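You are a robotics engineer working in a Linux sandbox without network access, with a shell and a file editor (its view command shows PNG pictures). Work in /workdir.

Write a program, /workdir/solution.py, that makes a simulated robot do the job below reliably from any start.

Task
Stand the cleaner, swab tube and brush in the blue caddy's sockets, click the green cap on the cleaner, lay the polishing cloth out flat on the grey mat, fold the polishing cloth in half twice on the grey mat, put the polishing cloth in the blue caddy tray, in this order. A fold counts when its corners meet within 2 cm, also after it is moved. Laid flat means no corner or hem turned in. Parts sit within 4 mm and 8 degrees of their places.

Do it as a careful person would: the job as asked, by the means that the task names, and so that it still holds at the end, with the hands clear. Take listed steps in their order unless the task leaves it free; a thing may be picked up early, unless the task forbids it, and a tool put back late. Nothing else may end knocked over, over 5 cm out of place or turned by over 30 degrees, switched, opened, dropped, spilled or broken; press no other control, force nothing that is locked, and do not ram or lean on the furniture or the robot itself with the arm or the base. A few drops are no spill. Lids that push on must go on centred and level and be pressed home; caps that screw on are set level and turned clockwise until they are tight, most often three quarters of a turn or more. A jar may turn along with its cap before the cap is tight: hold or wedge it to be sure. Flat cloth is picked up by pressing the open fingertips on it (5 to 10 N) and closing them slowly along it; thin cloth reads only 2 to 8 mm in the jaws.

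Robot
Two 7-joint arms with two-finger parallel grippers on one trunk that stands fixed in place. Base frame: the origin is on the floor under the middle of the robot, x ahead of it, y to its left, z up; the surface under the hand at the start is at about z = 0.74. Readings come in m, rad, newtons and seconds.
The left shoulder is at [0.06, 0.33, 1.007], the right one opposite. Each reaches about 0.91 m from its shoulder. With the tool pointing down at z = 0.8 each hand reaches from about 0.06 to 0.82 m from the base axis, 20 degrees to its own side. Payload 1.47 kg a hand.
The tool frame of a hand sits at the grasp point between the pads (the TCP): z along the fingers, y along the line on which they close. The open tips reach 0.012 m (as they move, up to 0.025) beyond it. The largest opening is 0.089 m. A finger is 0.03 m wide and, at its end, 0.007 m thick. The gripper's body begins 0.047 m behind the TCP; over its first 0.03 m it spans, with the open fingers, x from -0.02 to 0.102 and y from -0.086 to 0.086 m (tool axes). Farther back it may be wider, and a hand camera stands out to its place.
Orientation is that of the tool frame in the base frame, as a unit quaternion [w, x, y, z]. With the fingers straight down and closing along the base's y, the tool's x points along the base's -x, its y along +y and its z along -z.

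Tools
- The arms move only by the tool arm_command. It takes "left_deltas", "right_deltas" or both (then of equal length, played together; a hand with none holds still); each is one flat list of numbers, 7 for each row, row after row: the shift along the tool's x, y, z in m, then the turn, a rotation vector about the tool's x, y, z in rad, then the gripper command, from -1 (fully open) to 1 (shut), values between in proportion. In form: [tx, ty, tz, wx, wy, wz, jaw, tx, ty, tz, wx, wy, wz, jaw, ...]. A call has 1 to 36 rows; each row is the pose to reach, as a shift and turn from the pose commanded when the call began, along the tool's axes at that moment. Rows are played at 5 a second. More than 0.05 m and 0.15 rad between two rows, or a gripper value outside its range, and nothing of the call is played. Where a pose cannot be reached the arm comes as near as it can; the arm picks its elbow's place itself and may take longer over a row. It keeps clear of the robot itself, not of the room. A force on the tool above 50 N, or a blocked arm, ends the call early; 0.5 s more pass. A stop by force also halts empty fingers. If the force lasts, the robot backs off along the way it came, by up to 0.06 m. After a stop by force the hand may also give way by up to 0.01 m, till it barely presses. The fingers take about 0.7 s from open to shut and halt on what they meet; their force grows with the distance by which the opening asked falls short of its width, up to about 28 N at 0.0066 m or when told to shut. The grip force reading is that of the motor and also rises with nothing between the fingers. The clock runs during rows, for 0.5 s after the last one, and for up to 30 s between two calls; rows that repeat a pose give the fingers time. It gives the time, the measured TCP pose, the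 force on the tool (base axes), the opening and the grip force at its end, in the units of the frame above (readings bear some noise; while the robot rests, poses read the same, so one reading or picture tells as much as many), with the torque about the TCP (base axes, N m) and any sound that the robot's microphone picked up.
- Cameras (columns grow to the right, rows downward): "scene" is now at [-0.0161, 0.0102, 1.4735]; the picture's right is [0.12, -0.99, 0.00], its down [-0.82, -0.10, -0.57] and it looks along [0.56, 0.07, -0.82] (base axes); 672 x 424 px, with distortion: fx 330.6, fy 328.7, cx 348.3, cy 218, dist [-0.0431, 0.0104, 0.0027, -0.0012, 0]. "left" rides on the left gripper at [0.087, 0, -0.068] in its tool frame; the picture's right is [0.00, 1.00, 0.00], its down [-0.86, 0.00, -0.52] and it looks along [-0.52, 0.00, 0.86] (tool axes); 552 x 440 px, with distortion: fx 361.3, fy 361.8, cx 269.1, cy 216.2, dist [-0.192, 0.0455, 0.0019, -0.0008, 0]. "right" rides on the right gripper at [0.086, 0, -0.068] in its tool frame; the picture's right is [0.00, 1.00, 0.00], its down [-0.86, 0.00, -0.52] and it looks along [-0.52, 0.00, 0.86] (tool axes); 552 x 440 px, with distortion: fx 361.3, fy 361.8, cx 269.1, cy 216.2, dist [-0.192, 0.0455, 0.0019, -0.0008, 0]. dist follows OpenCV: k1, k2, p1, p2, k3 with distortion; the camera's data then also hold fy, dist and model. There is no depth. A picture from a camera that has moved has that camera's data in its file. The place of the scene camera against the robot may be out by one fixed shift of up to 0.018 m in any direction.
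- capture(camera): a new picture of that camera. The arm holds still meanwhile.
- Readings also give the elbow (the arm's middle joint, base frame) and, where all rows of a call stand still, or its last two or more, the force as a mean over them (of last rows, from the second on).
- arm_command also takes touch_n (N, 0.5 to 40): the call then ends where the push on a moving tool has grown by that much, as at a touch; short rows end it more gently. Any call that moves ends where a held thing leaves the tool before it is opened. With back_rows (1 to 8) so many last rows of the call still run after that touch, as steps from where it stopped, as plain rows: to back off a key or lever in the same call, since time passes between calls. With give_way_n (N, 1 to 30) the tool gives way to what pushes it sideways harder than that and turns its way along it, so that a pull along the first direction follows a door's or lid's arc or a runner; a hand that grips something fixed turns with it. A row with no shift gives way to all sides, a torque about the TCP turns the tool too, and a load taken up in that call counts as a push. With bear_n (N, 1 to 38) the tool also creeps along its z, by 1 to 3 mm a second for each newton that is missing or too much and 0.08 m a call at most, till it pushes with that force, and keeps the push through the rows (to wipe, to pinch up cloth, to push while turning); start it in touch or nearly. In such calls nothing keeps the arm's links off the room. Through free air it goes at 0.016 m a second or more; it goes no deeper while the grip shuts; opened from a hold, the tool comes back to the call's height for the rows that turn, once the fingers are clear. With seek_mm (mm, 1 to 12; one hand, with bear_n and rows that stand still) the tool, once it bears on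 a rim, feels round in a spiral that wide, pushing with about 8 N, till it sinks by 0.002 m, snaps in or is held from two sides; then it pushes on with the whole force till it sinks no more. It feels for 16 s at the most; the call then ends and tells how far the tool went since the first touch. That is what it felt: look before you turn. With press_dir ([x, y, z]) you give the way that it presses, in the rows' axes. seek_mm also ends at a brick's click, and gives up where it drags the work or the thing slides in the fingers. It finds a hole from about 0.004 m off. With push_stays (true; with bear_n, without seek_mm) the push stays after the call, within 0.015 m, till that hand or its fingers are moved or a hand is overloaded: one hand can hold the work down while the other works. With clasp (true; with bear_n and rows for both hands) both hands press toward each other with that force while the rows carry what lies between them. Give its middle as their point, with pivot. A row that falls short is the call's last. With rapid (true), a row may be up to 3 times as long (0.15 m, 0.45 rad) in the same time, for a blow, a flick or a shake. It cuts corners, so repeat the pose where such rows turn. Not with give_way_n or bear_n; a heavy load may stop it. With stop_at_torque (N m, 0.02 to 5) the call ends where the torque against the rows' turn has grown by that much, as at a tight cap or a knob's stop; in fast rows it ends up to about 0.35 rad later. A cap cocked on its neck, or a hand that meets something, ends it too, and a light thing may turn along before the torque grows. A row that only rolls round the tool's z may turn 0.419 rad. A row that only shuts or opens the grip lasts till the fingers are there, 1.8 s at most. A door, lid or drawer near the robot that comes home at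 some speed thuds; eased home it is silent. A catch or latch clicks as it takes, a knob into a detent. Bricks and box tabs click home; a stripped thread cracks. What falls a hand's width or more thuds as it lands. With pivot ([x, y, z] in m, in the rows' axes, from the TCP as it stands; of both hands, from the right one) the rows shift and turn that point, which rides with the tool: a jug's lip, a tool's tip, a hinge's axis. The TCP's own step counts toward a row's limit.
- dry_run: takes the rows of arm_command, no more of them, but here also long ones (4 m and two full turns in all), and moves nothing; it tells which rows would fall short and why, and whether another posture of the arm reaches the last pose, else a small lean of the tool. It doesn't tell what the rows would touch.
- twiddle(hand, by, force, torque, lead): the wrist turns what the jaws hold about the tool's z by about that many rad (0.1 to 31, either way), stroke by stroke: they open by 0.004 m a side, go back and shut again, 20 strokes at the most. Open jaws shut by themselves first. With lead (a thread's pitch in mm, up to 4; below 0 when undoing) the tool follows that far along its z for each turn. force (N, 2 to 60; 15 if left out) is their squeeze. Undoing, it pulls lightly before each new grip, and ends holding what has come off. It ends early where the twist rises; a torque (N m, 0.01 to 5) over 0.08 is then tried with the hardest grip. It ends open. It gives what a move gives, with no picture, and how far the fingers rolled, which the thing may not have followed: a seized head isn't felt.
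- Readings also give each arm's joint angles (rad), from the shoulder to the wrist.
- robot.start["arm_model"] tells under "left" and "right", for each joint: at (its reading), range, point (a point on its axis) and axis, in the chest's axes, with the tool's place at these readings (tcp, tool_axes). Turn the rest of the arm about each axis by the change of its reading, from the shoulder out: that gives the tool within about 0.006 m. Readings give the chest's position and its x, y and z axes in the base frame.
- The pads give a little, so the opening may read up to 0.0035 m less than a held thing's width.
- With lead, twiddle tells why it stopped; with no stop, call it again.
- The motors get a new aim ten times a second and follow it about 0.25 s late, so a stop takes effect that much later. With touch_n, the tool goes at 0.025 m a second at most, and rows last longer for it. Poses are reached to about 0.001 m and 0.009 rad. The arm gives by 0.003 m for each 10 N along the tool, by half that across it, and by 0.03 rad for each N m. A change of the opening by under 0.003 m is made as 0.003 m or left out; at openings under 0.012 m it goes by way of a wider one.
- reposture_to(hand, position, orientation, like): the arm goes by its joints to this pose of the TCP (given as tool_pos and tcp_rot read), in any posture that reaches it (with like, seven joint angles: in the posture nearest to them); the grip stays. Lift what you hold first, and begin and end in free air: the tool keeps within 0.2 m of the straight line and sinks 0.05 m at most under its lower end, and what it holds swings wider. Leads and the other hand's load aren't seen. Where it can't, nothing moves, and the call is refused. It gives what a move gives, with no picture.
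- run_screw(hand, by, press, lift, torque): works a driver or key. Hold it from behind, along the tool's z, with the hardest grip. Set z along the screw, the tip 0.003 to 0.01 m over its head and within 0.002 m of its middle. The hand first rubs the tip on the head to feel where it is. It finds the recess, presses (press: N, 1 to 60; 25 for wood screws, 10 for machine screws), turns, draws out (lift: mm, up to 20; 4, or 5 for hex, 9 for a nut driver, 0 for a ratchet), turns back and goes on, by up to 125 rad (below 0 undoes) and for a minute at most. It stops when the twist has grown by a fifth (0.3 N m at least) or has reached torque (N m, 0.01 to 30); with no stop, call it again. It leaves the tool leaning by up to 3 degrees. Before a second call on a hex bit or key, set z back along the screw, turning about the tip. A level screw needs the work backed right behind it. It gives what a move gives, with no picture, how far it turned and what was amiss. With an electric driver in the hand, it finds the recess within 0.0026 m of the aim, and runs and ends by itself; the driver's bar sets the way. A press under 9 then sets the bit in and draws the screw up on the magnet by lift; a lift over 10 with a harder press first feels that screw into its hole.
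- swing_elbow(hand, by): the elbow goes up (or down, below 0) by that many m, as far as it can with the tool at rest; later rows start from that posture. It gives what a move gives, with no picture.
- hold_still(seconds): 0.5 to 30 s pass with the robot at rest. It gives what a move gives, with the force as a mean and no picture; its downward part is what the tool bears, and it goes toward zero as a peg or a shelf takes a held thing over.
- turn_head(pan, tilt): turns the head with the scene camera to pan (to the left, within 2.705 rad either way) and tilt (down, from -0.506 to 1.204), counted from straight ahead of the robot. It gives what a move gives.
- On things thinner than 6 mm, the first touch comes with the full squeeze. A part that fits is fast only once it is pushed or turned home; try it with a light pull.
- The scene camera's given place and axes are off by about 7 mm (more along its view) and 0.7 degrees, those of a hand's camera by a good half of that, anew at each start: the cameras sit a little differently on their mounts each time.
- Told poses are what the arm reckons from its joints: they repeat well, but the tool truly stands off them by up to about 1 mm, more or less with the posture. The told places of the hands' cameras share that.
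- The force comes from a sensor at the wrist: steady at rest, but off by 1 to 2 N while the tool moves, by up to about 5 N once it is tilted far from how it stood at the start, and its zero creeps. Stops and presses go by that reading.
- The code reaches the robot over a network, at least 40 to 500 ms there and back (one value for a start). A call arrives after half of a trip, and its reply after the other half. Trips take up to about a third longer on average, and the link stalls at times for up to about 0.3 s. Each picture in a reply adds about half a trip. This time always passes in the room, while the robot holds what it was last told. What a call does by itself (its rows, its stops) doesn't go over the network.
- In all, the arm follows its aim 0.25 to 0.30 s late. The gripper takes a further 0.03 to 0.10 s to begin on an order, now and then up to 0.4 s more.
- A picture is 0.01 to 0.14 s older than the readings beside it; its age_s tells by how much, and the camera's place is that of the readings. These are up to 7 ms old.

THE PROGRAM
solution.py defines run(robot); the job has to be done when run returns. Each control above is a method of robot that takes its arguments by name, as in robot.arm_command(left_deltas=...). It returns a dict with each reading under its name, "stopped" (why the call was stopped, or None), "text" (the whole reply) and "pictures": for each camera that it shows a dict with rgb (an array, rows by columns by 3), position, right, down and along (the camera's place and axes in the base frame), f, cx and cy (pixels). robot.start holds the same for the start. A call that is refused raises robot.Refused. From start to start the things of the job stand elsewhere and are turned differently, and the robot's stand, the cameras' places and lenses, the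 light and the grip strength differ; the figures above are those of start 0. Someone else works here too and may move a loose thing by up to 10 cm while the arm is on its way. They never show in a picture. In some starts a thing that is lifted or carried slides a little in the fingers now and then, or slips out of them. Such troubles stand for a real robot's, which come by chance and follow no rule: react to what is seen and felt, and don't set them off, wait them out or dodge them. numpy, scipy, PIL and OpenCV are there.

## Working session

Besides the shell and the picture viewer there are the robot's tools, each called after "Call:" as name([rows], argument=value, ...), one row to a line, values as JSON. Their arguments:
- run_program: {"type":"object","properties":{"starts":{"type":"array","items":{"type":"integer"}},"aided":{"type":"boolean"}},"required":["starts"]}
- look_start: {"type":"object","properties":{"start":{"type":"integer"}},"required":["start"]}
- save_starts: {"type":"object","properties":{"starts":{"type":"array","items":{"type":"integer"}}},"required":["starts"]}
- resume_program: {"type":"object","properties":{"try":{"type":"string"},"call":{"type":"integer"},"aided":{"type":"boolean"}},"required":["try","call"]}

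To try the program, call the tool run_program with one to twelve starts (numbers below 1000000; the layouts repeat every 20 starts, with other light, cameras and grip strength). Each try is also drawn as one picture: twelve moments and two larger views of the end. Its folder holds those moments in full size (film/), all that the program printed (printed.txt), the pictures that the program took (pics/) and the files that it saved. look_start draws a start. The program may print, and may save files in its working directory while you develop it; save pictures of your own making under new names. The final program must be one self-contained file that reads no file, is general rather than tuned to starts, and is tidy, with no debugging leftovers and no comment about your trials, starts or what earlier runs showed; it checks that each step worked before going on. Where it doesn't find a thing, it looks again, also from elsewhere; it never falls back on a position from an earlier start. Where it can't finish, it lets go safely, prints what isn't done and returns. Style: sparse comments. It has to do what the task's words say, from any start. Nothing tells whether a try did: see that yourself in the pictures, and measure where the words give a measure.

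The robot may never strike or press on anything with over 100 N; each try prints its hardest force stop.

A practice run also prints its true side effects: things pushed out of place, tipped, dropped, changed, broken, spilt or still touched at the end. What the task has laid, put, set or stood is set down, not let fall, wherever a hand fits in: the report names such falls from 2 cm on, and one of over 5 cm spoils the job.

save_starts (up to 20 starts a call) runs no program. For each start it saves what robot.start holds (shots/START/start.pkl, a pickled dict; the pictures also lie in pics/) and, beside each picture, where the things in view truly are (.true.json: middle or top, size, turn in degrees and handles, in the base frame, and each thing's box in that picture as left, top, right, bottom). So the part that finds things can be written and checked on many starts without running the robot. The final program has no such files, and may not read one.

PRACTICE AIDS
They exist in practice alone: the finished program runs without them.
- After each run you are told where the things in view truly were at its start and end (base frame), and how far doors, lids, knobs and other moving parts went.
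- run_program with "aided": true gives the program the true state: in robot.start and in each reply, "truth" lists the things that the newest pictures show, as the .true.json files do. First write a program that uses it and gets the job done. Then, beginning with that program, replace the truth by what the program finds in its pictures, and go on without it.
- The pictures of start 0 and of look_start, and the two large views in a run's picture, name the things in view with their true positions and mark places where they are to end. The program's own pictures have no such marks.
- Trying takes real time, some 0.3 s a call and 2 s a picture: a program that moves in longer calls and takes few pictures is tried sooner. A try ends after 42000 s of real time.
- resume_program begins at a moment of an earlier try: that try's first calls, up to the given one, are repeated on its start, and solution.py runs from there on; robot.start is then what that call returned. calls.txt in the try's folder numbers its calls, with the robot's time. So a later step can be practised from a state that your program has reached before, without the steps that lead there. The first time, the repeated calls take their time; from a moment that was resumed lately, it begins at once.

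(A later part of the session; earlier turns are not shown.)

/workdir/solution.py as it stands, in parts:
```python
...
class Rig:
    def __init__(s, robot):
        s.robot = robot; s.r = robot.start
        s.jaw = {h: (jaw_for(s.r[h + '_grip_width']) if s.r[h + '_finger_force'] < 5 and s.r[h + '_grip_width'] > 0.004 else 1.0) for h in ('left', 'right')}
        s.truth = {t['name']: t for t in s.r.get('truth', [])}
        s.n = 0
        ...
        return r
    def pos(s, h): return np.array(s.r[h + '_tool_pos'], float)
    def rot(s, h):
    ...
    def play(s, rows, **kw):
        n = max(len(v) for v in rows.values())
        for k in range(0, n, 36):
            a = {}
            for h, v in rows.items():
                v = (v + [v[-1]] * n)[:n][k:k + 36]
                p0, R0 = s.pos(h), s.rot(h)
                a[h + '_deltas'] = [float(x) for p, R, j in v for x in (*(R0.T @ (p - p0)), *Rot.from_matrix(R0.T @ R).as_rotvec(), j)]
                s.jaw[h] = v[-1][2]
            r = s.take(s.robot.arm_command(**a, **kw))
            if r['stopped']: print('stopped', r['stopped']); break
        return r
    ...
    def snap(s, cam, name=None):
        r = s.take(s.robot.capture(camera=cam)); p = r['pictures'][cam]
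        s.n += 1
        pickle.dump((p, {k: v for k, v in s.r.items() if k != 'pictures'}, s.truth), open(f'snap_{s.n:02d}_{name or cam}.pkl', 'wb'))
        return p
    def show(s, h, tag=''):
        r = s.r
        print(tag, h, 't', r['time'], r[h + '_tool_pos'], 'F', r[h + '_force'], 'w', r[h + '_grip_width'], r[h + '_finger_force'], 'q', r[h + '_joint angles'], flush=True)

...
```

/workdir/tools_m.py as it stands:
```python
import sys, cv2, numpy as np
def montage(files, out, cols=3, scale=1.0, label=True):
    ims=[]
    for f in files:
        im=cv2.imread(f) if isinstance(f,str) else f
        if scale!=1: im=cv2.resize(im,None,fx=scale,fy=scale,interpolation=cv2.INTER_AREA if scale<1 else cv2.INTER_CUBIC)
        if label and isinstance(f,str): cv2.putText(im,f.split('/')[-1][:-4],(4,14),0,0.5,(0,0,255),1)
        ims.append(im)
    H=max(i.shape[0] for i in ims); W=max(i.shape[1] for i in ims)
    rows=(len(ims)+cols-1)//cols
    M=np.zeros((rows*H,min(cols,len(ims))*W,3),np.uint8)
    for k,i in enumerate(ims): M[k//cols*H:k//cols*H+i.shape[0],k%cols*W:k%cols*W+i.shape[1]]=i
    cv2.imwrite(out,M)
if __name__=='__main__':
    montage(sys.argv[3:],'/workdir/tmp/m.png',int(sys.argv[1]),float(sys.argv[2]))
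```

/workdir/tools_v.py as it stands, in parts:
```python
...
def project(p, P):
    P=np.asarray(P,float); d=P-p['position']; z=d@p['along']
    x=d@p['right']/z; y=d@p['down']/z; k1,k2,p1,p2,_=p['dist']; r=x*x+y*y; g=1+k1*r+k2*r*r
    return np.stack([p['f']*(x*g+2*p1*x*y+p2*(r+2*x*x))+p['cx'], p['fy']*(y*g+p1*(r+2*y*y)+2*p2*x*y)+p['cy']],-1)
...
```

View /workdir/tmp/m.png

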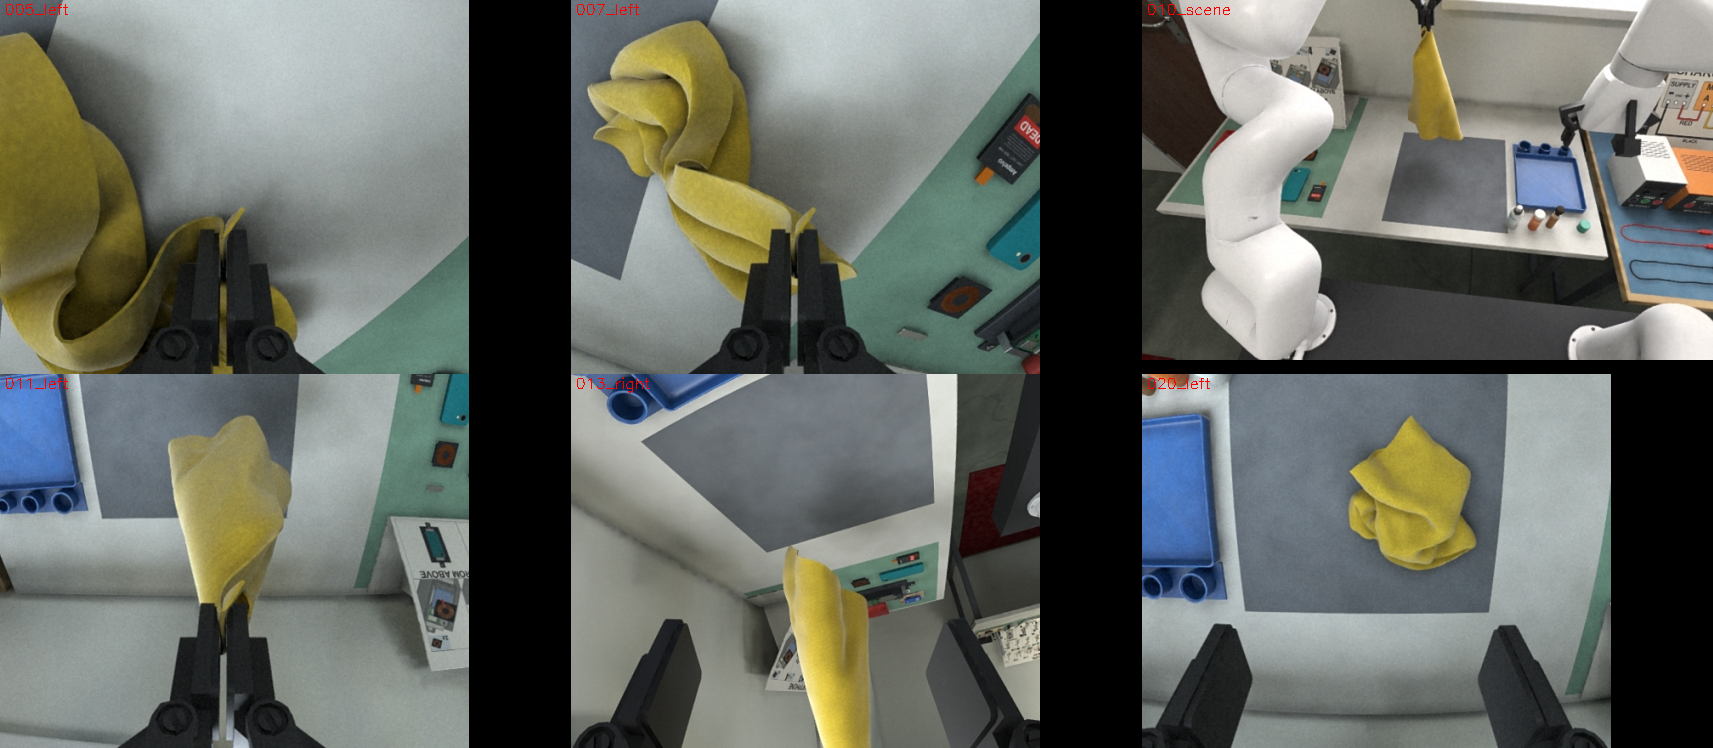

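```bash
cd /workdir
cat > tools_k.py <<'EOF'
import pickle, numpy as np
from scipy.spatial.transform import Rotation as Rot
from scipy.optimize import least_squares
M=pickle.load(open('/workdir/shots/0/start.pkl','rb'))['arm_model']
def fk(h,q):
    m=M[h]; R=np.eye(3); t=np.zeros(3); pts=[]
    for a,p,q0,qi in zip(m['axis'],m['point'],m['at'],q):
        a=np.array(a)/np.linalg.norm(a); p=np.array(p); pts.append(R@p+t+[0,0,1.007])
        Q=Rot.from_rotvec(a*(qi-q0)).as_matrix(); t=t+R@(p-Q@p); R=R@Q
    return R@np.array(m['tcp'])+t+[0,0,1.007], R@np.array(m['tool_axes']).T, pts
def down(yaw,tilt=(0,0)):
    return (Rot.from_rotvec([tilt[1],-tilt[0],0])*Rot.from_euler('z',yaw)*Rot.from_euler('y',np.pi)).as_matrix()
def ik(h,p,R,q0=None):
    lo,hi=np.array(M[h]['range']).T
    q0=np.array([0.4,0.3,0,1.8,0,0.9,0.0]) if q0 is None else q0
    def f(q):
        P,Q,_=fk(h,q); return np.r_[(P-p)*10,Rot.from_matrix(Q@R.T).as_rotvec(),0.01*q[2]]
    r=least_squares(f,q0,bounds=(lo,hi)); return r.x, np.linalg.norm(r.fun[:3])/10, np.linalg.norm(r.fun[3:6])
if __name__=='__main__':
    for z in (0.765,0.9,1.05,1.17):
        for lean in (0,0.2,0.5,0.9):
            ok=[]
            for x in np.arange(0.1,1.0,0.02):
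                q,e,a=ik('left',np.array([x+0.06,0.33,z]),down(np.pi,(lean,0)))
                if e<0.001 and a<0.01: ok.append(x)
            print(z,lean,'radius from shoulder %.2f..%.2f'%(min(ok),max(ok)))
    print(down(0,(0.3,0))[:,2],down(0,(0,0.3))[:,2])
EOF
python3 tools_k.py
```

```text
0.765 0 radius from shoulder 0.18..0.72
0.765 0.2 radius from shoulder 0.22..0.76
0.765 0.5 radius from shoulder 0.20..0.82
0.765 0.9 radius from shoulder 0.32..0.86
0.9 0 radius from shoulder 0.10..0.70
0.9 0.2 radius from shoulder 0.14..0.76
0.9 0.5 radius from shoulder 0.26..0.82
0.9 0.9 radius from shoulder 0.30..0.88
1.05 0 radius from shoulder 0.10..0.64
1.05 0.2 radius from shoulder 0.10..0.70
1.05 0.5 radius from shoulder 0.10..0.78
1.05 0.9 radius from shoulder 0.10..0.86
1.17 0 radius from shoulder 0.10..0.58
1.17 0.2 radius from shoulder 0.10..0.64
1.17 0.5 radius from shoulder 0.10..0.72
1.17 0.9 radius from shoulder 0.10..0.82
[ 0.29552021  0.         -0.95533649] [ 1.22464680e-16  2.95520207e-01 -9.55336489e-01]
```

```bash
cd /workdir
cat > src/a_core.py <<'EOF'
"""Pack the cleaning caddy: stand the three items in their sockets, cap the cleaner,
spread the polishing cloth on the mat, fold it twice and put it in the tray."""
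import cv2
import numpy as np
from scipy import ndimage
from scipy.optimize import least_squares
from scipy.spatial.transform import Rotation

OPEN = 0.0888
UP = np.array([0.0, 0.0, 1.0])


class Unfinished(Exception):
    pass


def unit(v):
    return v / max(np.linalg.norm(v), 1e-9)


def heading(angle):
    return np.array([np.cos(angle), np.sin(angle)])


def bearing(v):
    return float(np.arctan2(v[1], v[0]))


def perp(v):
    return np.array([-v[1], v[0]])


def nearest_turn(angle, to, period=2 * np.pi):
    return (angle - to + period / 2) % period - period / 2 + to


def lifted(xy, z):
    xy = np.asarray(xy, float)[..., :2]
    return np.concatenate([xy, np.full(xy.shape[:-1] + (1,), z)], -1)


def attitude(yaw, tilt=(0.0, 0.0)):
    """Tool axes for fingers down, turned by yaw, then swung towards the level vector tilt."""
    swing = Rotation.from_rotvec([tilt[1], -tilt[0], 0.0])
    return (swing * Rotation.from_euler("yz", [np.pi, yaw])).as_matrix()


def tip_reach(gap):
    """How far the fingertips stand beyond the TCP at this opening."""
    return float(np.interp(gap, [0, 0.015, 0.03, 0.05, 0.07, OPEN],
                           [0.0245, 0.0252, 0.0248, 0.0228, 0.0187, 0.0124]))


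# ---------------------------------------------------------------- cameras

class View:
    """A picture with its camera model; mount is a correction (shift, turn) in camera axes."""

    def __init__(self, picture, mount=np.zeros(6)):
        self.picture = picture
        self.rgb = np.asarray(picture["rgb"], np.uint8)
        axes = Rotation.from_matrix(np.array([picture[k] for k in ("right", "down", "along")]).T)
        self.origin = np.asarray(picture["position"], float) + axes.apply(mount[:3])
        self.axes = (axes * Rotation.from_rotvec(mount[3:])).as_matrix()
        self.focal = np.array([picture["f"], picture.get("fy", picture["f"])])
        self.centre = np.array([picture["cx"], picture["cy"]])
        self.dist = np.asarray(picture.get("dist", np.zeros(5)), float)

    def _distort(self, n):
        k1, k2, p1, p2, k3 = self.dist
        x, y = n[..., 0], n[..., 1]
        r = x * x + y * y
        gain = 1 + r * (k1 + r * (k2 + r * k3))
        return np.stack([x * gain + 2 * p1 * x * y + p2 * (r + 2 * x * x),
                         y * gain + p1 * (r + 2 * y * y) + 2 * p2 * x * y], -1)

    def project(self, points):
        local = (np.asarray(points, float) - self.origin) @ self.axes
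        n = np.clip(local[..., :2] / np.maximum(local[..., 2:], 1e-4), -1.6, 1.6)
        return self._distort(n) * self.focal + self.centre

    def rays(self, pixels):
        seen = (np.asarray(pixels, float) - self.centre) / self.focal
        n = seen.copy()
        for _ in range(15):
            n = n + seen - self._distort(n)
        return lifted(n, 1.0) @ self.axes.T

    def on_plane(self, pixels, z):
        rays = self.rays(pixels)
        return self.origin + rays * (z - self.origin[2]) / np.minimum(rays[..., 2:], -1e-3)

    def sample(self, image, points, outside=0):
        pixels = self.project(points).astype(np.float32)
        values = cv2.remap(image, pixels.reshape(-1, pixels.shape[-2], 2), None, cv2.INTER_LINEAR,
                           borderValue=(outside,) * 4)
        return values.reshape(pixels.shape[:-1] + image.shape[2:])


# ---------------------------------------------------------------- arms

class Hand:
    """One arm. A pose is [x, y, z, yaw, tilt x, tilt y, opening]."""

    def __init__(self, rig, name):
        self.rig, self.name = rig, name
        self.side = 1 if name == "left" else -1
        self.shoulder = np.array([0.06, 0.33 * self.side, 1.007])
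        self.mount = np.zeros(6)
        self.gap = self.width if self.width > 0.01 else 0.0

    def read(self, what):
        return np.array(self.rig.state[f"{self.name}_{what}"], float)

    @property
    def position(self):
        return self.read("tool_pos")

    @property
    def width(self):
        return float(self.read("grip_width"))

    @property
    def axes(self):
        return Rotation.from_quat(np.roll(self.read("tcp_rot"), -1)).as_matrix()

    @property
    def pose(self):
        axes = self.axes
        tilt = unit(axes[:2, 2]) * np.arccos(np.clip(-axes[2, 2], -1, 1))
        upright = attitude(0.0) @ attitude(0.0, tilt).T @ axes
        # The wrist joint's reading tells which whole turn the yaw is in.
        rough = self.easy_yaw(self.position) + self.side * self.read("joint angles")[6]
        return np.r_[self.position, nearest_turn(bearing(-upright[:, 0]), rough), tilt, self.gap]

    def easy_yaw(self, xy):
        """The yaw in the middle of the wrist's travel."""
        return bearing(np.asarray(xy)[:2] - self.shoulder[:2]) + self.side * np.pi

    def at(self, base=None, xy=None, z=None, yaw=None, tilt=None, gap=None):
        pose = np.array(self.pose if base is None else base, float)
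        for where, value in ((slice(0, 2), xy), (2, z), (3, yaw), (slice(4, 6), tilt), (6, gap)):
            if value is not None:
                pose[where] = np.asarray(value)[:2] if isinstance(where, slice) else value
        return pose

    def stretch(self, pose):
        """Distance from the shoulder to the wrist at this pose."""
        along = attitude(pose[3], pose[4:6])[:, 2]
        arm = pose[:3] - 0.247 * along - self.shoulder
        height = arm @ along
        return np.hypot(height, np.linalg.norm(arm - height * along) - 0.076)

    def leaned(self, pose, limit=0.62):
        """The pose, with the fingers swung outwards as far as the reach asks for."""
        pose = np.array(pose, float)
        outwards = unit(pose[:2] - self.shoulder[:2])
        for _ in range(60):
            if self.stretch(pose) <= limit:
                break
            pose[4:6] += 0.02 * outwards
        return pose

    def go(self, *poses, **options):
        return self.rig.move({self: poses}, **options)

    def grip(self, gaps, **options):
        """Rows that stand still and only work the fingers."""
        self.gap = gaps[-1]
        rows = [v for gap in gaps for v in (0, 0, 0, 0, 0, 0, jaw_command(gap))]
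        return self.rig.call("arm_command", **{self.name + "_deltas": rows}, **options)

    def look(self):
        return View(self.rig.call("capture", camera=self.name)["pictures"][self.name], self.mount)

    def viewpoint(self, target, height, yaw, slant=0.0):
        """A pose whose camera looks at target from this height, slant off the vertical."""
        tilt = heading(yaw) * (slant - 0.43)
        eye = np.asarray(target, float) + lifted(-heading(yaw) * height * np.tan(slant), height)
        return np.r_[eye - attitude(yaw, tilt) @ [0.087, 0.0, -0.068], yaw, tilt, OPEN]


def jaw_command(gap):
    return float(np.clip(1 - 2 * gap / OPEN, -1, 1))


class Rig:
    def __init__(self, robot):
        self.robot = robot
        self.state = dict(robot.start)
        self.left, self.right = Hand(self, "left"), Hand(self, "right")
        self.hands = (self.left, self.right)

    def call(self, control, **arguments):
        reply = getattr(self.robot, control)(**arguments)
        self.state.update(reply)
        return reply

    def move(self, paths, step=0.04, **options):
        """Run the hands through their poses together. Returns None, or why they stopped."""
        hands = list(paths)
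        knots = np.array([[hand.pose, *paths[hand]] for hand in hands]).swapaxes(0, 1)
        rows = []
        for a, b in zip(knots, knots[1:]):
            change = np.abs(b - a)
            count = max(np.linalg.norm(change[:, :3], axis=1).max() / step,
                        np.linalg.norm(change[:, 3:6], axis=1).max() / 0.125, change[:, 6].max() / 0.03)
            rows += list(np.linspace(a, b, max(int(np.ceil(count)), 1) + 1)[1:])
        for part in np.array_split(np.array(rows), -(-len(rows) // 36)):
            deltas = {}
            for hand, poses in zip(hands, part.swapaxes(0, 1)):
                position, axes = hand.position, hand.axes
                deltas[hand.name + "_deltas"] = [float(v) for p in poses for v in (
                    *((p[:3] - position) @ axes),
                    *Rotation.from_matrix(axes.T @ attitude(p[3], p[4:6])).as_rotvec(), jaw_command(p[6]))]
                hand.gap = poses[-1, 6]
            reply = self.call("arm_command", **deltas, **options)
            if reply["stopped"]:
                return reply["stopped"]
            if "bear_n" not in options and any(np.linalg.norm(hand.position - pose[:3]) > 0.012
                                               for hand, pose in zip(hands, part[-1])):
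                return "fell short"
        return None
EOF
cat > src/z_dev.py <<'EOF'


# ---------------------------------------------------------------- DEV
import pickle as _pk, time as _tm
_T0 = _tm.time(); _LOG = open('log.txt', 'w'); TRUTH = {}; _N = [0]
def log(*a):
    with np.printoptions(precision=4, suppress=True, linewidth=200):
        print('[%d]' % _N[0], *a, file=_LOG, flush=True)
_call = Rig.call
def _dev_call(self, control, **a):
    r = _call(self, control, **a); _N[0] += 1
    for t in r.get('truth') or []: TRUTH[t['name']] = t
    if control == 'capture':
        c = a['camera']; h = {'left': self.left, 'right': self.right}.get(c)
        p = dict(r['pictures'][c]); p['rgb'] = None
        _pk.dump(dict(pic=p, mount=h.mount if h else np.zeros(6), truth=dict(TRUTH), state={k: v for k, v in self.state.items() if k not in ('pictures', 'arm_model', 'truth', 'text')}), open('v%03d_%s.pkl' % (_N[0], c), 'wb'))
        t = TRUTH.get('polishing cloth')
        if t and 'own_corners' in t: log('  pic', c, t['own_corners'], t['lies_open'], t['top_z'])
    else:
        opts = {k: v for k, v in a.items() if not k.endswith('_deltas')}
        for h in self.hands:
            if h.name + '_deltas' in a or a.get('hand') == h.name:
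                log('  .', h.name[0], 't%.0f r%.0f' % (r['time'], _tm.time() - _T0), np.round(h.pose, 3), 'w', h.width, 'F', h.read('force'), opts or '', (r['stopped'] or '')[:90], '|' + r['text'].split('\n')[-1][:200] if not r['text'].split('\n')[-1].startswith(('head', 'stopped')) else '')
    return r
Rig.call = _dev_call
_init = Rig.__init__
def _dev_init(self, robot):
    _init(self, robot)
    for t in robot.start.get('truth') or []: TRUTH[t['name']] = t
Rig.__init__ = _dev_init
_KEYS = {0.4514: 0, 0.4545: 1, 0.4513: 2, 0.3882: 3, 0.4318: 4, 0.3903: 5, 0.4376: 6, 0.483: 7, 0.4424: 8, 0.438: 9}
def which(rig): return _KEYS.get(rig.robot.start['left_tool_pos'][0], -1)
EOF
cat > exp/lib1.py <<'EOF'

TABLE = 0.74
def corners(): return np.array(TRUTH['polishing cloth']['own_corners'])
def pick_yaw(h, xy, across, prefer=None):
    """yaw so that jaws close along `across`"""
    return nearest_turn(bearing(across) + np.pi / 2, h.easy_yaw(xy) if prefer is None else prefer, np.pi)
def pinch(h, xy, across, gap=0.04, force=7, n=6, prefer=None):
    yaw = pick_yaw(h, xy, across, prefer)
    top = h.at(xy=xy, z=0.86, yaw=yaw, tilt=(0, 0), gap=gap)
    h.go(top, h.at(top, z=TABLE + tip_reach(gap) + 0.012))
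    h.go(h.at(top, z=TABLE + tip_reach(gap) - 0.004), step=0.004, touch_n=3)
    h.grip([gap] * 2 + list(np.linspace(gap, 0, n)) + [0, 0], bear_n=force)
    log('PINCH', h.name, h.width)
def overview(h, m, height=0.42):
    p = h.viewpoint(m, height, h.side * 2.7)
    h.go(h.at(z=max(h.position[2], 0.86)), h.leaned(p))
    return h.look()
def park(h, m):
    xy = (0.36, m[1] + h.side * 0.33)
    h.go(h.at(z=max(h.position[2], 0.92)), h.at(xy=xy, z=1.0, yaw=h.side * 2.7, tilt=(0, 0), gap=OPEN))
def kite(h, m, length=0.40):
    a = m[:2] + [-0.02, 0.27 * h.side]; b = m[:2] + [-0.02, -0.14 * h.side]
    p = h.pose
    h.go(h.at(p, z=p[2] + 0.1), h.leaned(h.at(p, xy=a, z=TABLE + length + 0.04)), step=0.035)
    h.go(h.leaned(h.at(p, xy=a, z=TABLE + length - 0.02)), h.leaned(h.at(p, xy=b, z=TABLE + 0.04)), step=0.03)
    h.go(h.at(gap=0.05), h.at(gap=0.05), h.at(gap=0.05, z=0.88))
EOF
cat > exp/e4.py <<'EOF'
def run(robot):
    g = Rig(robot); L, R = g.hands
    m = np.array(TRUTH['grey mat']['top']); C = corners(); c = np.array(TRUTH['polishing cloth']['centre'])
    R.go(R.at(xy=(0.36, m[1] - 0.35), z=1.02, yaw=-2.7))
    L.go(L.at(yaw=2.7))
    pinch(L, c[:2], np.array([0, 1.0]), 0.06)
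    kite(L, m, 0.30)
    for i in range(3):
        overview(L, m + [0, 0.08, 0]); C = corners(); c = np.array(TRUTH['polishing cloth']['centre'])
        if i == 2: break
        k = np.argmax(C[:, 1]); d = unit(c[:2] - C[k, :2])
        pinch(L, C[k, :2] + 0.035 * d, perp(d), 0.04)
        kite(L, m)
EOF
cat > mk.sh <<'EOF'
#!/bin/bash
cd /workdir; cat "$@" > solution.py; python3 -m py_compile solution.py && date
EOF
chmod +x mk.sh; ./mk.sh src/a_core.py src/z_dev.py exp/lib1.py exp/e4.py
python3 - <<'EOF'
import sys,os; sys.path.insert(0,'/workdir/src'); os.chdir('/workdir')
from a_core import *
import pickle
class Rb: start=pickle.load(open('shots/0/start.pkl','rb'))
g=Rig(Rb); print(g.left.pose, g.right.pose)
import tools_k
print(np.abs(tools_k.down(1.0,(0.2,0.3))-attitude(1.0,(0.2,0.3))).max())
p=g.left.viewpoint([0.52,0.04,0.74],0.42,2.7); print(p,g.left.stretch(p), tools_k.ik('left',p[:3],attitude(p[3],p[4:6])))
print(g.left.stretch(np.array([0.78,0.33,0.765,3,0,0,0])),g.left.stretch(np.array([0.06+0.72,0.33,1.17,3,0.5,0,0])))
EOF
```

```text
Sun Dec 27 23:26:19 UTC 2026
[0.4514 0.1017 1.0481 0.     0.     0.     0.0888] [ 0.3965 -0.2376  1.0688  0.      0.      0.002   0.0888]
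0.0
[ 0.47413388  0.06168218  1.06192257  2.7         0.38875102 -0.18377335
  0.0888    ] 0.40681375014072674 (array([ 5.97271602e-01, -2.62767883e-01,  5.09620885e-12,  2.19428104e+00,
       -9.14585197e-02,  7.86801270e-01,  2.06307776e-01]), np.float64(1.162554676364039e-14), np.float64(2.5482797244642567e-14))
0.6440194096453926 0.6355908627096946
```

Call:
run_program(starts=[0,3,4,6,8,9], aided=true)

```text
start 0: the program ran to its end; ended at 88 s after 26 calls; force stops 0; side effects: none; picture: runs/005_start0/film.png
truly, at the start (base frame, m): screen cleaner middle [0.37, -0.151, 0.791], turned -142.0 degrees; swab tube middle [0.369, -0.209, 0.779], turned -95.0 degrees; dust brush middle [0.379, -0.258, 0.79], turned -109.0 degrees; cleaner cap middle [0.378, -0.349, 0.754], turned -97.0 degrees; polishing cloth middle [0.536, 0.263, 0.756], its own corners [[0.495, 0.224, 0.741], [0.555, 0.179, 0.755], [0.592, 0.328, 0.743], [0.468, 0.287, 0.741]], 27% lying open; grey mat top [0.52, 0.04, 0.74], turned -90.0 degrees; blue caddy tray top [0.525, -0.265, 0.744], turned -90.0 degrees; cleaning caddy middle [0.553, -0.265, 0.756], turned -90.0 degrees; bench supply middle [0.546, -0.53, 0.81], turned -90.0 degrees
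truly, at the end (base frame, m): screen cleaner middle [0.37, -0.151, 0.791], turned -142.0 degrees; swab tube middle [0.369, -0.209, 0.779], turned -95.0 degrees; dust brush middle [0.379, -0.258, 0.79], turned -109.0 degrees; cleaner cap middle [0.378, -0.349, 0.754], turned -97.0 degrees; polishing cloth middle [0.519, -0.024, 0.746], its own corners [[0.388, -0.068, 0.741], [0.524, 0.15, 0.741], [0.445, 0.086, 0.745], [0.453, -0.127, 0.749]], 49% lying open; grey mat top [0.52, 0.04, 0.74], turned -90.0 degrees; blue caddy tray top [0.525, -0.265, 0.744], turned -90.0 degrees; cleaning caddy middle [0.553, -0.265, 0.756], turned -90.0 degrees; bench supply middle [0.546, -0.53, 0.81], turned -90.0 degrees; red test lead middle [0.38, -0.566, 0.743]; black test lead middle [0.275, -0.566, 0.743]; dead battery middle [0.416, 0.438, 0.742], turned -90.0 degrees

start 3: the program ran to its end; ended at 90 s after 26 calls; force stops 0; side effects: none; picture: runs/005_start3/film.png
truly, at the start (base frame, m): screen cleaner middle [0.314, -0.329, 0.791], turned 24.0 degrees; swab tube middle [0.331, -0.442, 0.779], turned 94.0 degrees; dust brush middle [0.327, -0.396, 0.79], turned -88.0 degrees; polishing cloth middle [0.501, 0.234, 0.756], its own corners [[0.453, 0.215, 0.741], [0.491, 0.149, 0.754], [0.616, 0.293, 0.741], [0.463, 0.289, 0.741]], 26% lying open; grey mat top [0.47, -0.01, 0.74], turned -90.0 degrees; blue caddy tray top [0.475, -0.315, 0.744], turned -90.0 degrees; cleaning caddy middle [0.503, -0.315, 0.756], turned -90.0 degrees; bench supply middle [0.496, -0.58, 0.81], turned -90.0 degrees; red test lead middle [0.33, -0.616, 0.743]
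truly, at the end (base frame, m): screen cleaner middle [0.314, -0.329, 0.791], turned 24.0 degrees; swab tube middle [0.331, -0.442, 0.779], turned 94.0 degrees; dust brush middle [0.327, -0.396, 0.79], turned -88.0 degrees; cleaner cap middle [0.274, -0.435, 0.754], turned 124.0 degrees; polishing cloth middle [0.448, -0.052, 0.751], its own corners [[0.435, -0.107, 0.76], [0.452, 0.003, 0.759], [0.465, 0.046, 0.741], [0.406, 0.018, 0.765]], 27% lying open; grey mat top [0.47, -0.01, 0.74], turned -90.0 degrees; blue caddy tray top [0.475, -0.315, 0.744], turned -90.0 degrees; cleaning caddy middle [0.503, -0.315, 0.756], turned -90.0 degrees; bench supply middle [0.496, -0.58, 0.81], turned -90.0 degrees; red test lead middle [0.33, -0.616, 0.743]; black test lead middle [0.225, -0.616, 0.743]; dead battery middle [0.366, 0.388, 0.742], turned -90.0 degrees

start 4: the program ran to its end; ended at 81 s after 26 calls; force stops 0; side effects: none; picture: runs/005_start4/film.png
truly, at the start (base frame, m): screen cleaner middle [0.359, -0.248, 0.791], turned 18.0 degrees; swab tube middle [0.356, -0.167, 0.779], turned -74.0 degrees; dust brush middle [0.331, -0.349, 0.79], turned -80.0 degrees; cleaner cap middle [0.369, -0.304, 0.754], turned 9.0 degrees; polishing cloth middle [0.563, 0.293, 0.757], its own corners [[0.515, 0.271, 0.741], [0.558, 0.207, 0.742], [0.631, 0.341, 0.741], [0.507, 0.336, 0.741]], 25% lying open; grey mat top [0.52, 0.04, 0.74], turned -90.0 degrees; blue caddy tray top [0.525, -0.265, 0.744], turned -90.0 degrees; cleaning caddy middle [0.553, -0.265, 0.756], turned -90.0 degrees; bench supply middle [0.546, -0.53, 0.81], turned -90.0 degrees; dead battery middle [0.416, 0.438, 0.742], turned -90.0 degrees; red test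 lead middle [0.38, -0.566, 0.743]; black test lead middle [0.275, -0.566, 0.743]; smartphone cover middle [0.435, 0.52, 0.744], turned -90.0 degrees
truly, at the end (base frame, m): screen cleaner middle [0.359, -0.248, 0.791], turned 18.0 degrees; swab tube middle [0.356, -0.167, 0.779], turned -74.0 degrees; dust brush middle [0.331, -0.349, 0.79], turned -80.0 degrees; cleaner cap middle [0.369, -0.304, 0.754], turned 9.0 degrees; polishing cloth middle [0.501, -0.031, 0.747], its own corners [[0.546, -0.084, 0.778], [0.523, -0.134, 0.775], [0.559, 0.127, 0.741], [0.632, 0.019, 0.741]], 44% lying open; grey mat top [0.52, 0.04, 0.74], turned -90.0 degrees; blue caddy tray top [0.525, -0.265, 0.744], turned -90.0 degrees; cleaning caddy middle [0.553, -0.265, 0.756], turned -90.0 degrees; bench supply middle [0.546, -0.53, 0.81], turned -90.0 degrees; red test lead middle [0.38, -0.566, 0.743]; black test lead middle [0.275, -0.566, 0.743]; dead battery middle [0.416, 0.438, 0.742], turned -90.0 degrees

start 6: the program ran to its end; ended at 77 s after 26 calls; force stops 0; side effects: none; picture: runs/005_start6/film.png
truly, at the start (base frame, m): screen cleaner middle [0.353, -0.292, 0.791], turned -147.0 degrees; swab tube middle [0.329, -0.114, 0.779], turned 2.0 degrees; dust brush middle [0.339, -0.352, 0.79], turned -95.0 degrees; cleaner cap middle [0.351, -0.198, 0.754], turned 52.0 degrees; polishing cloth middle [0.564, 0.255, 0.757], its own corners [[0.529, 0.235, 0.741], [0.561, 0.177, 0.751], [0.685, 0.326, 0.741], [0.515, 0.292, 0.747]], 24% lying open; grey mat top [0.52, 0.04, 0.74], turned -90.0 degrees; blue caddy tray top [0.525, -0.265, 0.744], turned -90.0 degrees; cleaning caddy middle [0.553, -0.265, 0.756], turned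 -90.0 degrees; bench supply middle [0.546, -0.53, 0.81], turned -90.0 degrees; dead battery middle [0.416, 0.438, 0.742], turned -90.0 degrees
truly, at the end (base frame, m): screen cleaner middle [0.353, -0.292, 0.791], turned -147.0 degrees; swab tube middle [0.329, -0.114, 0.779], turned 2.0 degrees; dust brush middle [0.339, -0.352, 0.79], turned -95.0 degrees; cleaner cap middle [0.351, -0.198, 0.754], turned 52.0 degrees; polishing cloth middle [0.48, 0.011, 0.751], its own corners [[0.552, -0.092, 0.752], [0.517, 0.065, 0.765], [0.469, 0.178, 0.741], [0.543, 0.005, 0.741]], 40% lying open; grey mat top [0.52, 0.04, 0.74], turned -90.0 degrees; blue caddy tray top [0.525, -0.265, 0.744], turned -90.0 degrees; cleaning caddy middle [0.553, -0.265, 0.756], turned -90.0 degrees; bench supply middle [0.546, -0.53, 0.81], turned -90.0 degrees; red test lead middle [0.38, -0.566, 0.743]; black test lead middle [0.275, -0.566, 0.743]; dead battery middle [0.416, 0.438, 0.742], turned -90.0 degrees

start 8: the program ran to its end; ended at 82 s after 26 calls; force stops 0; side effects: none; picture: runs/005_start8/film.png
truly, at the start (base frame, m): screen cleaner middle [0.36, -0.214, 0.791], turned -105.0 degrees; swab tube middle [0.37, -0.386, 0.779], turned -115.0 degrees; dust brush middle [0.391, -0.314, 0.79], turned -104.0 degrees; cleaner cap middle [0.335, -0.276, 0.754], turned -22.0 degrees; polishing cloth middle [0.533, 0.274, 0.757], its own corners [[0.48, 0.249, 0.741], [0.52, 0.183, 0.76], [0.663, 0.321, 0.741], [0.492, 0.326, 0.759]], 28% lying open; grey mat top [0.52, 0.04, 0.74], turned -90.0 degrees; blue caddy tray top [0.525, -0.265, 0.744], turned -90.0 degrees; cleaning caddy middle [0.553, -0.265, 0.756], turned -90.0 degrees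; dead battery middle [0.416, 0.438, 0.742], turned -90.0 degrees; bench supply middle [0.546, -0.53, 0.81], turned -90.0 degrees
truly, at the end (base frame, m): screen cleaner middle [0.36, -0.214, 0.791], turned -105.0 degrees; swab tube middle [0.37, -0.386, 0.779], turned -115.0 degrees; dust brush middle [0.391, -0.314, 0.79], turned -104.0 degrees; cleaner cap middle [0.335, -0.276, 0.754], turned -22.0 degrees; polishing cloth middle [0.479, 0.016, 0.746], its own corners [[0.421, 0.092, 0.743], [0.614, 0.069, 0.741], [0.52, -0.059, 0.759], [0.554, 0.093, 0.753]], 48% lying open; grey mat top [0.52, 0.04, 0.74], turned -90.0 degrees; blue caddy tray top [0.525, -0.265, 0.744], turned -90.0 degrees; cleaning caddy middle [0.553, -0.265, 0.756], turned -90.0 degrees; bench supply middle [0.546, -0.53, 0.81], turned -90.0 degrees; red test lead middle [0.38, -0.566, 0.743]; black test lead middle [0.275, -0.566, 0.743]; dead battery middle [0.416, 0.438, 0.742], turned -90.0 degrees

start 9: the program ran to its end; ended at 88 s after 26 calls; force stops 0; side effects: none; picture: runs/005_start9/film.png
truly, at the start (base frame, m): screen cleaner middle [0.386, -0.17, 0.791], turned -119.0 degrees; swab tube middle [0.34, -0.36, 0.779], turned 8.0 degrees; dust brush middle [0.347, -0.302, 0.79], turned -75.0 degrees; cleaner cap middle [0.37, -0.23, 0.754], turned 20.0 degrees; polishing cloth middle [0.462, 0.274, 0.757], its own corners [[0.43, 0.241, 0.741], [0.48, 0.194, 0.757], [0.569, 0.355, 0.741], [0.412, 0.306, 0.744]], 26% lying open; grey mat top [0.52, 0.04, 0.74], turned -90.0 degrees; blue caddy tray top [0.525, -0.265, 0.744], turned -90.0 degrees; cleaning caddy middle [0.553, -0.265, 0.756], turned -90.0 degrees; bench supply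 middle [0.546, -0.53, 0.81], turned -90.0 degrees; dead battery middle [0.416, 0.438, 0.742], turned -90.0 degrees; red test lead middle [0.38, -0.566, 0.743]
truly, at the end (base frame, m): screen cleaner middle [0.386, -0.17, 0.791], turned -119.0 degrees; swab tube middle [0.34, -0.36, 0.779], turned 8.0 degrees; dust brush middle [0.347, -0.302, 0.79], turned -75.0 degrees; cleaner cap middle [0.37, -0.23, 0.754], turned 20.0 degrees; polishing cloth middle [0.5, -0.021, 0.751], its own corners [[0.57, -0.027, 0.744], [0.517, -0.097, 0.767], [0.593, 0.108, 0.741], [0.515, 0.043, 0.756]], 38% lying open; grey mat top [0.52, 0.04, 0.74], turned -90.0 degrees; blue caddy tray top [0.525, -0.265, 0.744], turned -90.0 degrees; cleaning caddy middle [0.553, -0.265, 0.756], turned -90.0 degrees; bench supply middle [0.546, -0.53, 0.81], turned -90.0 degrees; red test lead middle [0.38, -0.566, 0.743]; black test lead middle [0.275, -0.566, 0.743]; dead battery middle [0.416, 0.438, 0.742], turned -90.0 degrees
```

```bash
cd /workdir; cat > tv.py <<'EOF'
import sys,glob,pickle,os
sys.path.insert(0,'/workdir/src')
from a_core import *
from tools_m import montage
def load(f):
    d=pickle.load(open(f,'rb')); run,name=os.path.split(f); n=int(name[1:4]); cam=name[5:-4]
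    g=f'{run}/pics/{n:03d}_{cam}.png'
    if not os.path.exists(g):
        A=sorted(glob.glob(f'{run}/v*_{cam}.pkl')); B=sorted(glob.glob(f'{run}/pics/*_{cam}.png'))[-len(A):]; g=B[A.index(f)]
    d['pic']['rgb']=cv2.imread(g)[:,:,::-1].copy(); d['view']=View(d['pic'],d['mount']); return d
def topim(d,c=None,half=0.22,res=0.0015,mark=True,label=''):
    v=d['view']; t=d['truth'].get('polishing cloth')
    if c is None: c=t['centre'] if t else v.on_plane([276,200],0.74)
    n=int(2*half/res); a,b=np.meshgrid(np.arange(n),np.arange(n))
    im=v.sample(v.rgb,np.stack([c[0]+half-b*res,c[1]+half-a*res,np.full(a.shape,0.742)],-1))[:,:,::-1].copy()
    if t and mark:
        for k,Q in enumerate(t['own_corners']):
            P=v.on_plane(v.project(Q),0.742); q=(int(round((c[1]+half-P[1])/res)),int(round((c[0]+half-P[0])/res)))
            cv2.circle(im,q,2,(0,0,255),1); cv2.putText(im,'%d:%d'%(k,round(1000*(Q[2]-0.74))),(q[0]+4,q[1]),0,0.35,(0,0,255),1)
    cv2.putText(im,label,(3,12),0,0.4,(255,0,0),1)
    return im
if __name__=='__main__':
    cols=int(sys.argv[1]); half=float(sys.argv[2]); res=float(sys.argv[3])
    montage([topim(load(f),None,half,res,label=f.split('start')[-1][:-4]) for f in sys.argv[4:]],'/workdir/tmp/m.png',cols)
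EOF
python3 tv.py 6 0.21 0.0015 runs/005_start*/v*.pkl; grep -h PINCH runs/005_start*/log.txt | tr '\n' ' '; grep -h -E "short|left the|\|" runs/005_start*/log.txt | cut -c1-260 | head -5; tail -qn2 runs/005_start*/log.txt | grep -o "t[0-9]* r[0-9]*"
```

```text
[5] PINCH left 0.0091 [13] PINCH left 0.0064 [21] PINCH left 0.0077 [5] PINCH left 0.0077 [13] PINCH left 0.0024 [21] PINCH left 0.0041 [5] PINCH left 0.0068 [13] PINCH left 0.0024 [21] PINCH left 0.0032 [5] PINCH left 0.0079 [13] PINCH left 0.0024 [21] PINCH left 0.0024 [5] PINCH left 0.0063 [13] PINCH left 0.0021 [21] PINCH left 0.0027 [5] PINCH left 0.0076 [13] PINCH left 0.008 [21] PINCH left 0.0063 [22]   . l t74 r431 [0.525 0.113 0.87  1.523 0.001 0.001 0.   ] w 0.0 F [ 0.   0.4 -0.5]  stopped in row 4 (left hand): the held thing left the tool; the commanded pose is now the  
t88 r461
t89 r451
t81 r459
t76 r374
t82 r415
t87 r489
```

View /workdir/tmp/m.png

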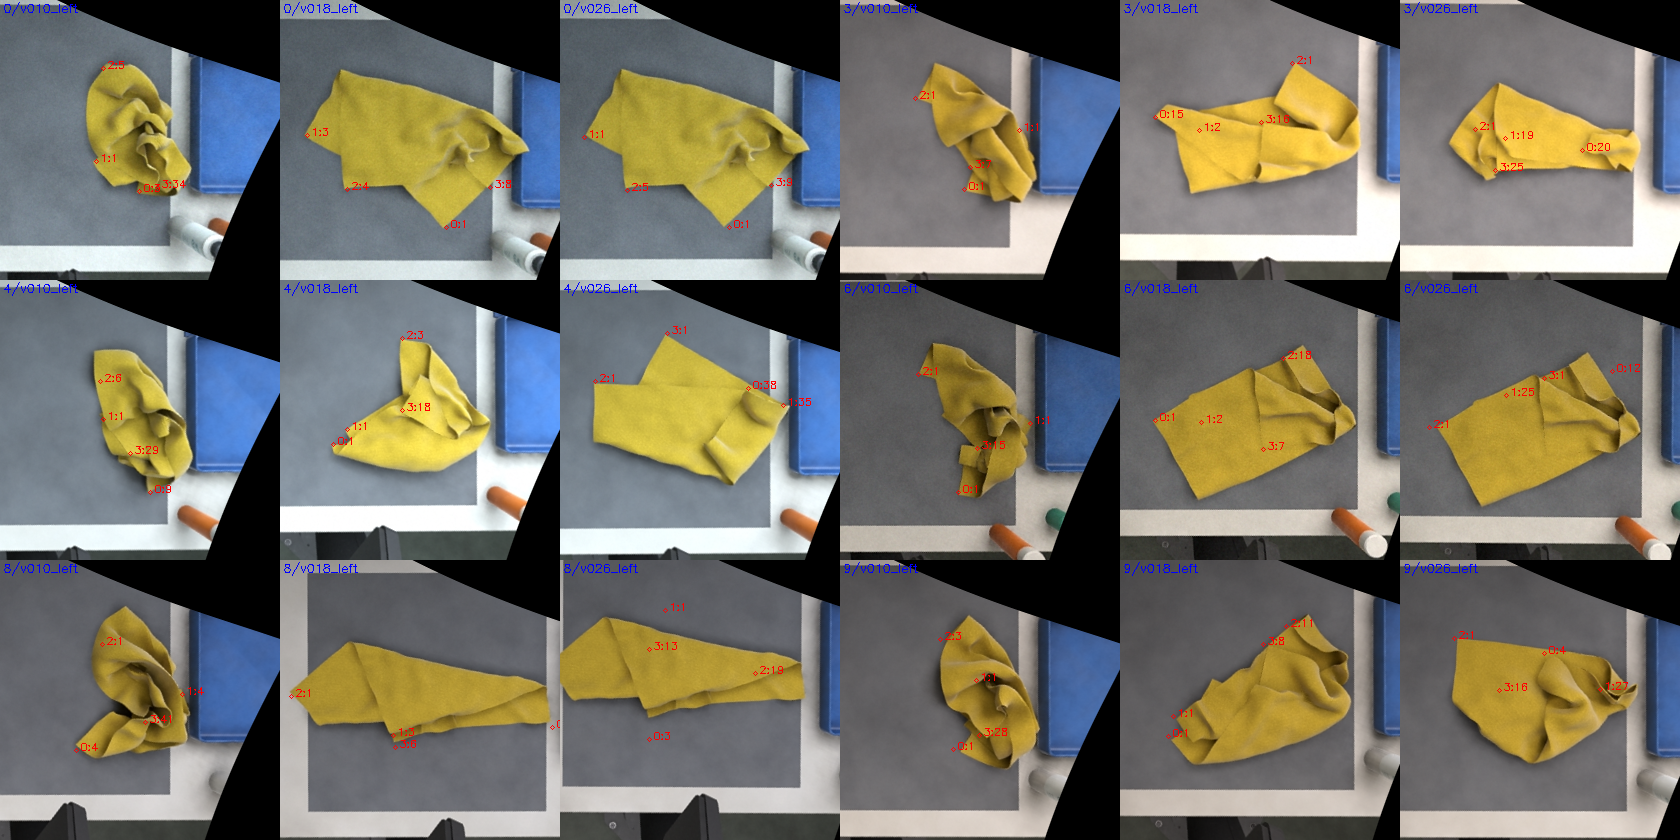

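```bash
cd /workdir; ls runs/005_start0/pics/*.png runs/005_start3/pics/*.png runs/005_start0/*.pkl | xargs -n1 basename | tr '\n' ' '; grep -c . runs/005_start0/calls.txt; grep capture runs/005_start0/calls.txt;  grep capture runs/005_start3/calls.txt; cut -c1-170 runs/005_start0/log.txt | sed -n 12,30p
```

```text
000_left.png 000_right.png 000_scene.png 015_left.png 026_left.png 038_left.png v010_left.pkl v018_left.pkl v026_left.pkl 000_left.png 000_right.png 000_scene.png 015_left.png 027_left.png 039_left.png 26
10 32.3 s capture
18 60.3 s capture
26 88.0 s capture
10 38.0 s capture
18 65.1 s capture
26 89.5 s capture
[11]   . l t36 r184 [ 0.482 -0.056  0.776  2.023  0.003 -0.002  0.04 ] w 0.0397 F [ 0.2 -0.1  0.3]   
[12]   . l t37 r194 [ 0.483 -0.055  0.77   2.023  0.004 -0.005  0.04 ] w 0.0397 F [ 0.4 -0.7  1.5] {'touch_n': 3} stopped in row 5 (left hand): the force on the tool chan
[13]   . l t45 r263 [ 0.484 -0.056  0.77   2.027  0.007  0.     0.   ] w 0.0064 F [-0.1  0.3  7.3] {'bear_n': 7}  
[13] PINCH left 0.0064
[14]   . l t49 r292 [0.503 0.311 1.176 2.024 0.005 0.004 0.   ] w 0.0029 F [ 0.  -0.2 -0.4]   
[15]   . l t55 r331 [ 0.497 -0.1    0.781  2.027  0.004 -0.005  0.   ] w 0.0029 F [-0.1  0.4  0.1]   
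[16]   . l t58 r345 [ 0.497 -0.1    0.879  2.026  0.002 -0.004  0.05 ] w 0.0496 F [-0.1  0.5  0.2]   
[17]   . l t60 r349 [ 0.474  0.142  1.063  2.698  0.386 -0.186  0.089] w 0.0888 F [-0.8 -0.8  0.3]   
[18]   pic left [[0.389, -0.065, 0.741], [0.527, 0.143, 0.743], [0.447, 0.083, 0.744], [0.451, -0.127, 0.748]] 0.48 0.784
[19]   . l t64 r357 [0.527 0.109 0.776 1.533 0.003 0.003 0.04 ] w 0.04 F [-0.8  0.3 -0.8]   
[20]   . l t65 r362 [0.527 0.108 0.766 1.528 0.003 0.003 0.04 ] w 0.04 F [-0.2 -0.1  0.9] {'touch_n': 3} stopped in row 4 (left hand): the force on the tool changed by as
[21]   . l t73 r422 [ 0.528  0.106  0.767  1.523  0.001 -0.004  0.   ] w 0.0077 F [-0.6 -0.2  6.7] {'bear_n': 7}  
[21] PINCH left 0.0077
[22]   . l t74 r431 [0.525 0.113 0.87  1.523 0.001 0.001 0.   ] w 0.0 F [ 0.   0.4 -0.5]  stopped in row 4 (left hand): the held thing left the tool; the commanded pose i
[23]   . l t81 r445 [ 0.501 -0.1    0.78   1.52  -0.    -0.003  0.   ] w 0.0 F [-0.2  0.2  0. ]   
[24]   . l t84 r456 [ 0.5   -0.1    0.878  1.52  -0.    -0.003  0.05 ] w 0.0499 F [-0.1  0.  -0.2]   
[25]   . l t88 r461 [ 0.472  0.142  1.062  2.702  0.395 -0.183  0.089] w 0.0888 F [ 0.1 -1.2  0.1]   
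[26]   pic left [[0.388, -0.068, 0.741], [0.524, 0.15, 0.741], [0.445, 0.086, 0.745], [0.453, -0.127, 0.749]] 0.49 0.782
```

```bash
cd /workdir; python3 - <<'EOF'
s=open('tv.py').read()
s=s.replace("""    g=f'{run}/pics/{n:03d}_{cam}.png'
    if not os.path.exists(g):
        A=sorted""","""    if 1:
        A=sorted""")
open('tv.py','w').write(s)
EOF
python3 tv.py 3 0.22 0.001 runs/005_start{0,6,8}/v0{18,26}*.pkl; for r in runs/005_start*; do grep -A1 PINCH $r/log.txt | grep -o -E "PINCH left [0-9.]*|w [0-9.]*" | tr '\n' ' '; echo; done; grep bear runs/005_start*/log.txt | grep -o "t[0-9]* r[0-9]*" | head -3;  ls runs/005_start0/film
```

```text
PINCH left 0.0091 w 0.0051 PINCH left 0.0064 w 0.0029 PINCH left 0.0077 w 0.0 w 4 w  
PINCH left 0.0077 w 0.0072 PINCH left 0.0024 w 0.0024 PINCH left 0.0041 w 0.0041 
PINCH left 0.0068 w 0.0068 PINCH left 0.0024 w 0.0024 PINCH left 0.0032 w 0.0027 
PINCH left 0.0079 w 0.0072 PINCH left 0.0024 w 0.0024 PINCH left 0.0024 w 0.0024 
PINCH left 0.0063 w 0.0053 PINCH left 0.0021 w 0.0021 PINCH left 0.0027 w 0.0027 
PINCH left 0.0076 w 0.0063 PINCH left 0.008 w 0.0027 PINCH left 0.0063 w 0.0027 
t18 r76
t45 r263
t73 r422
00_0s.png
01_5s.png
02_10s.png
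03_26s.png
04_32s.png
05_45s.png
06_55s.png
07_60s.png
08_65s.png
09_81s.png
10_88s.png
11_88s.png
```

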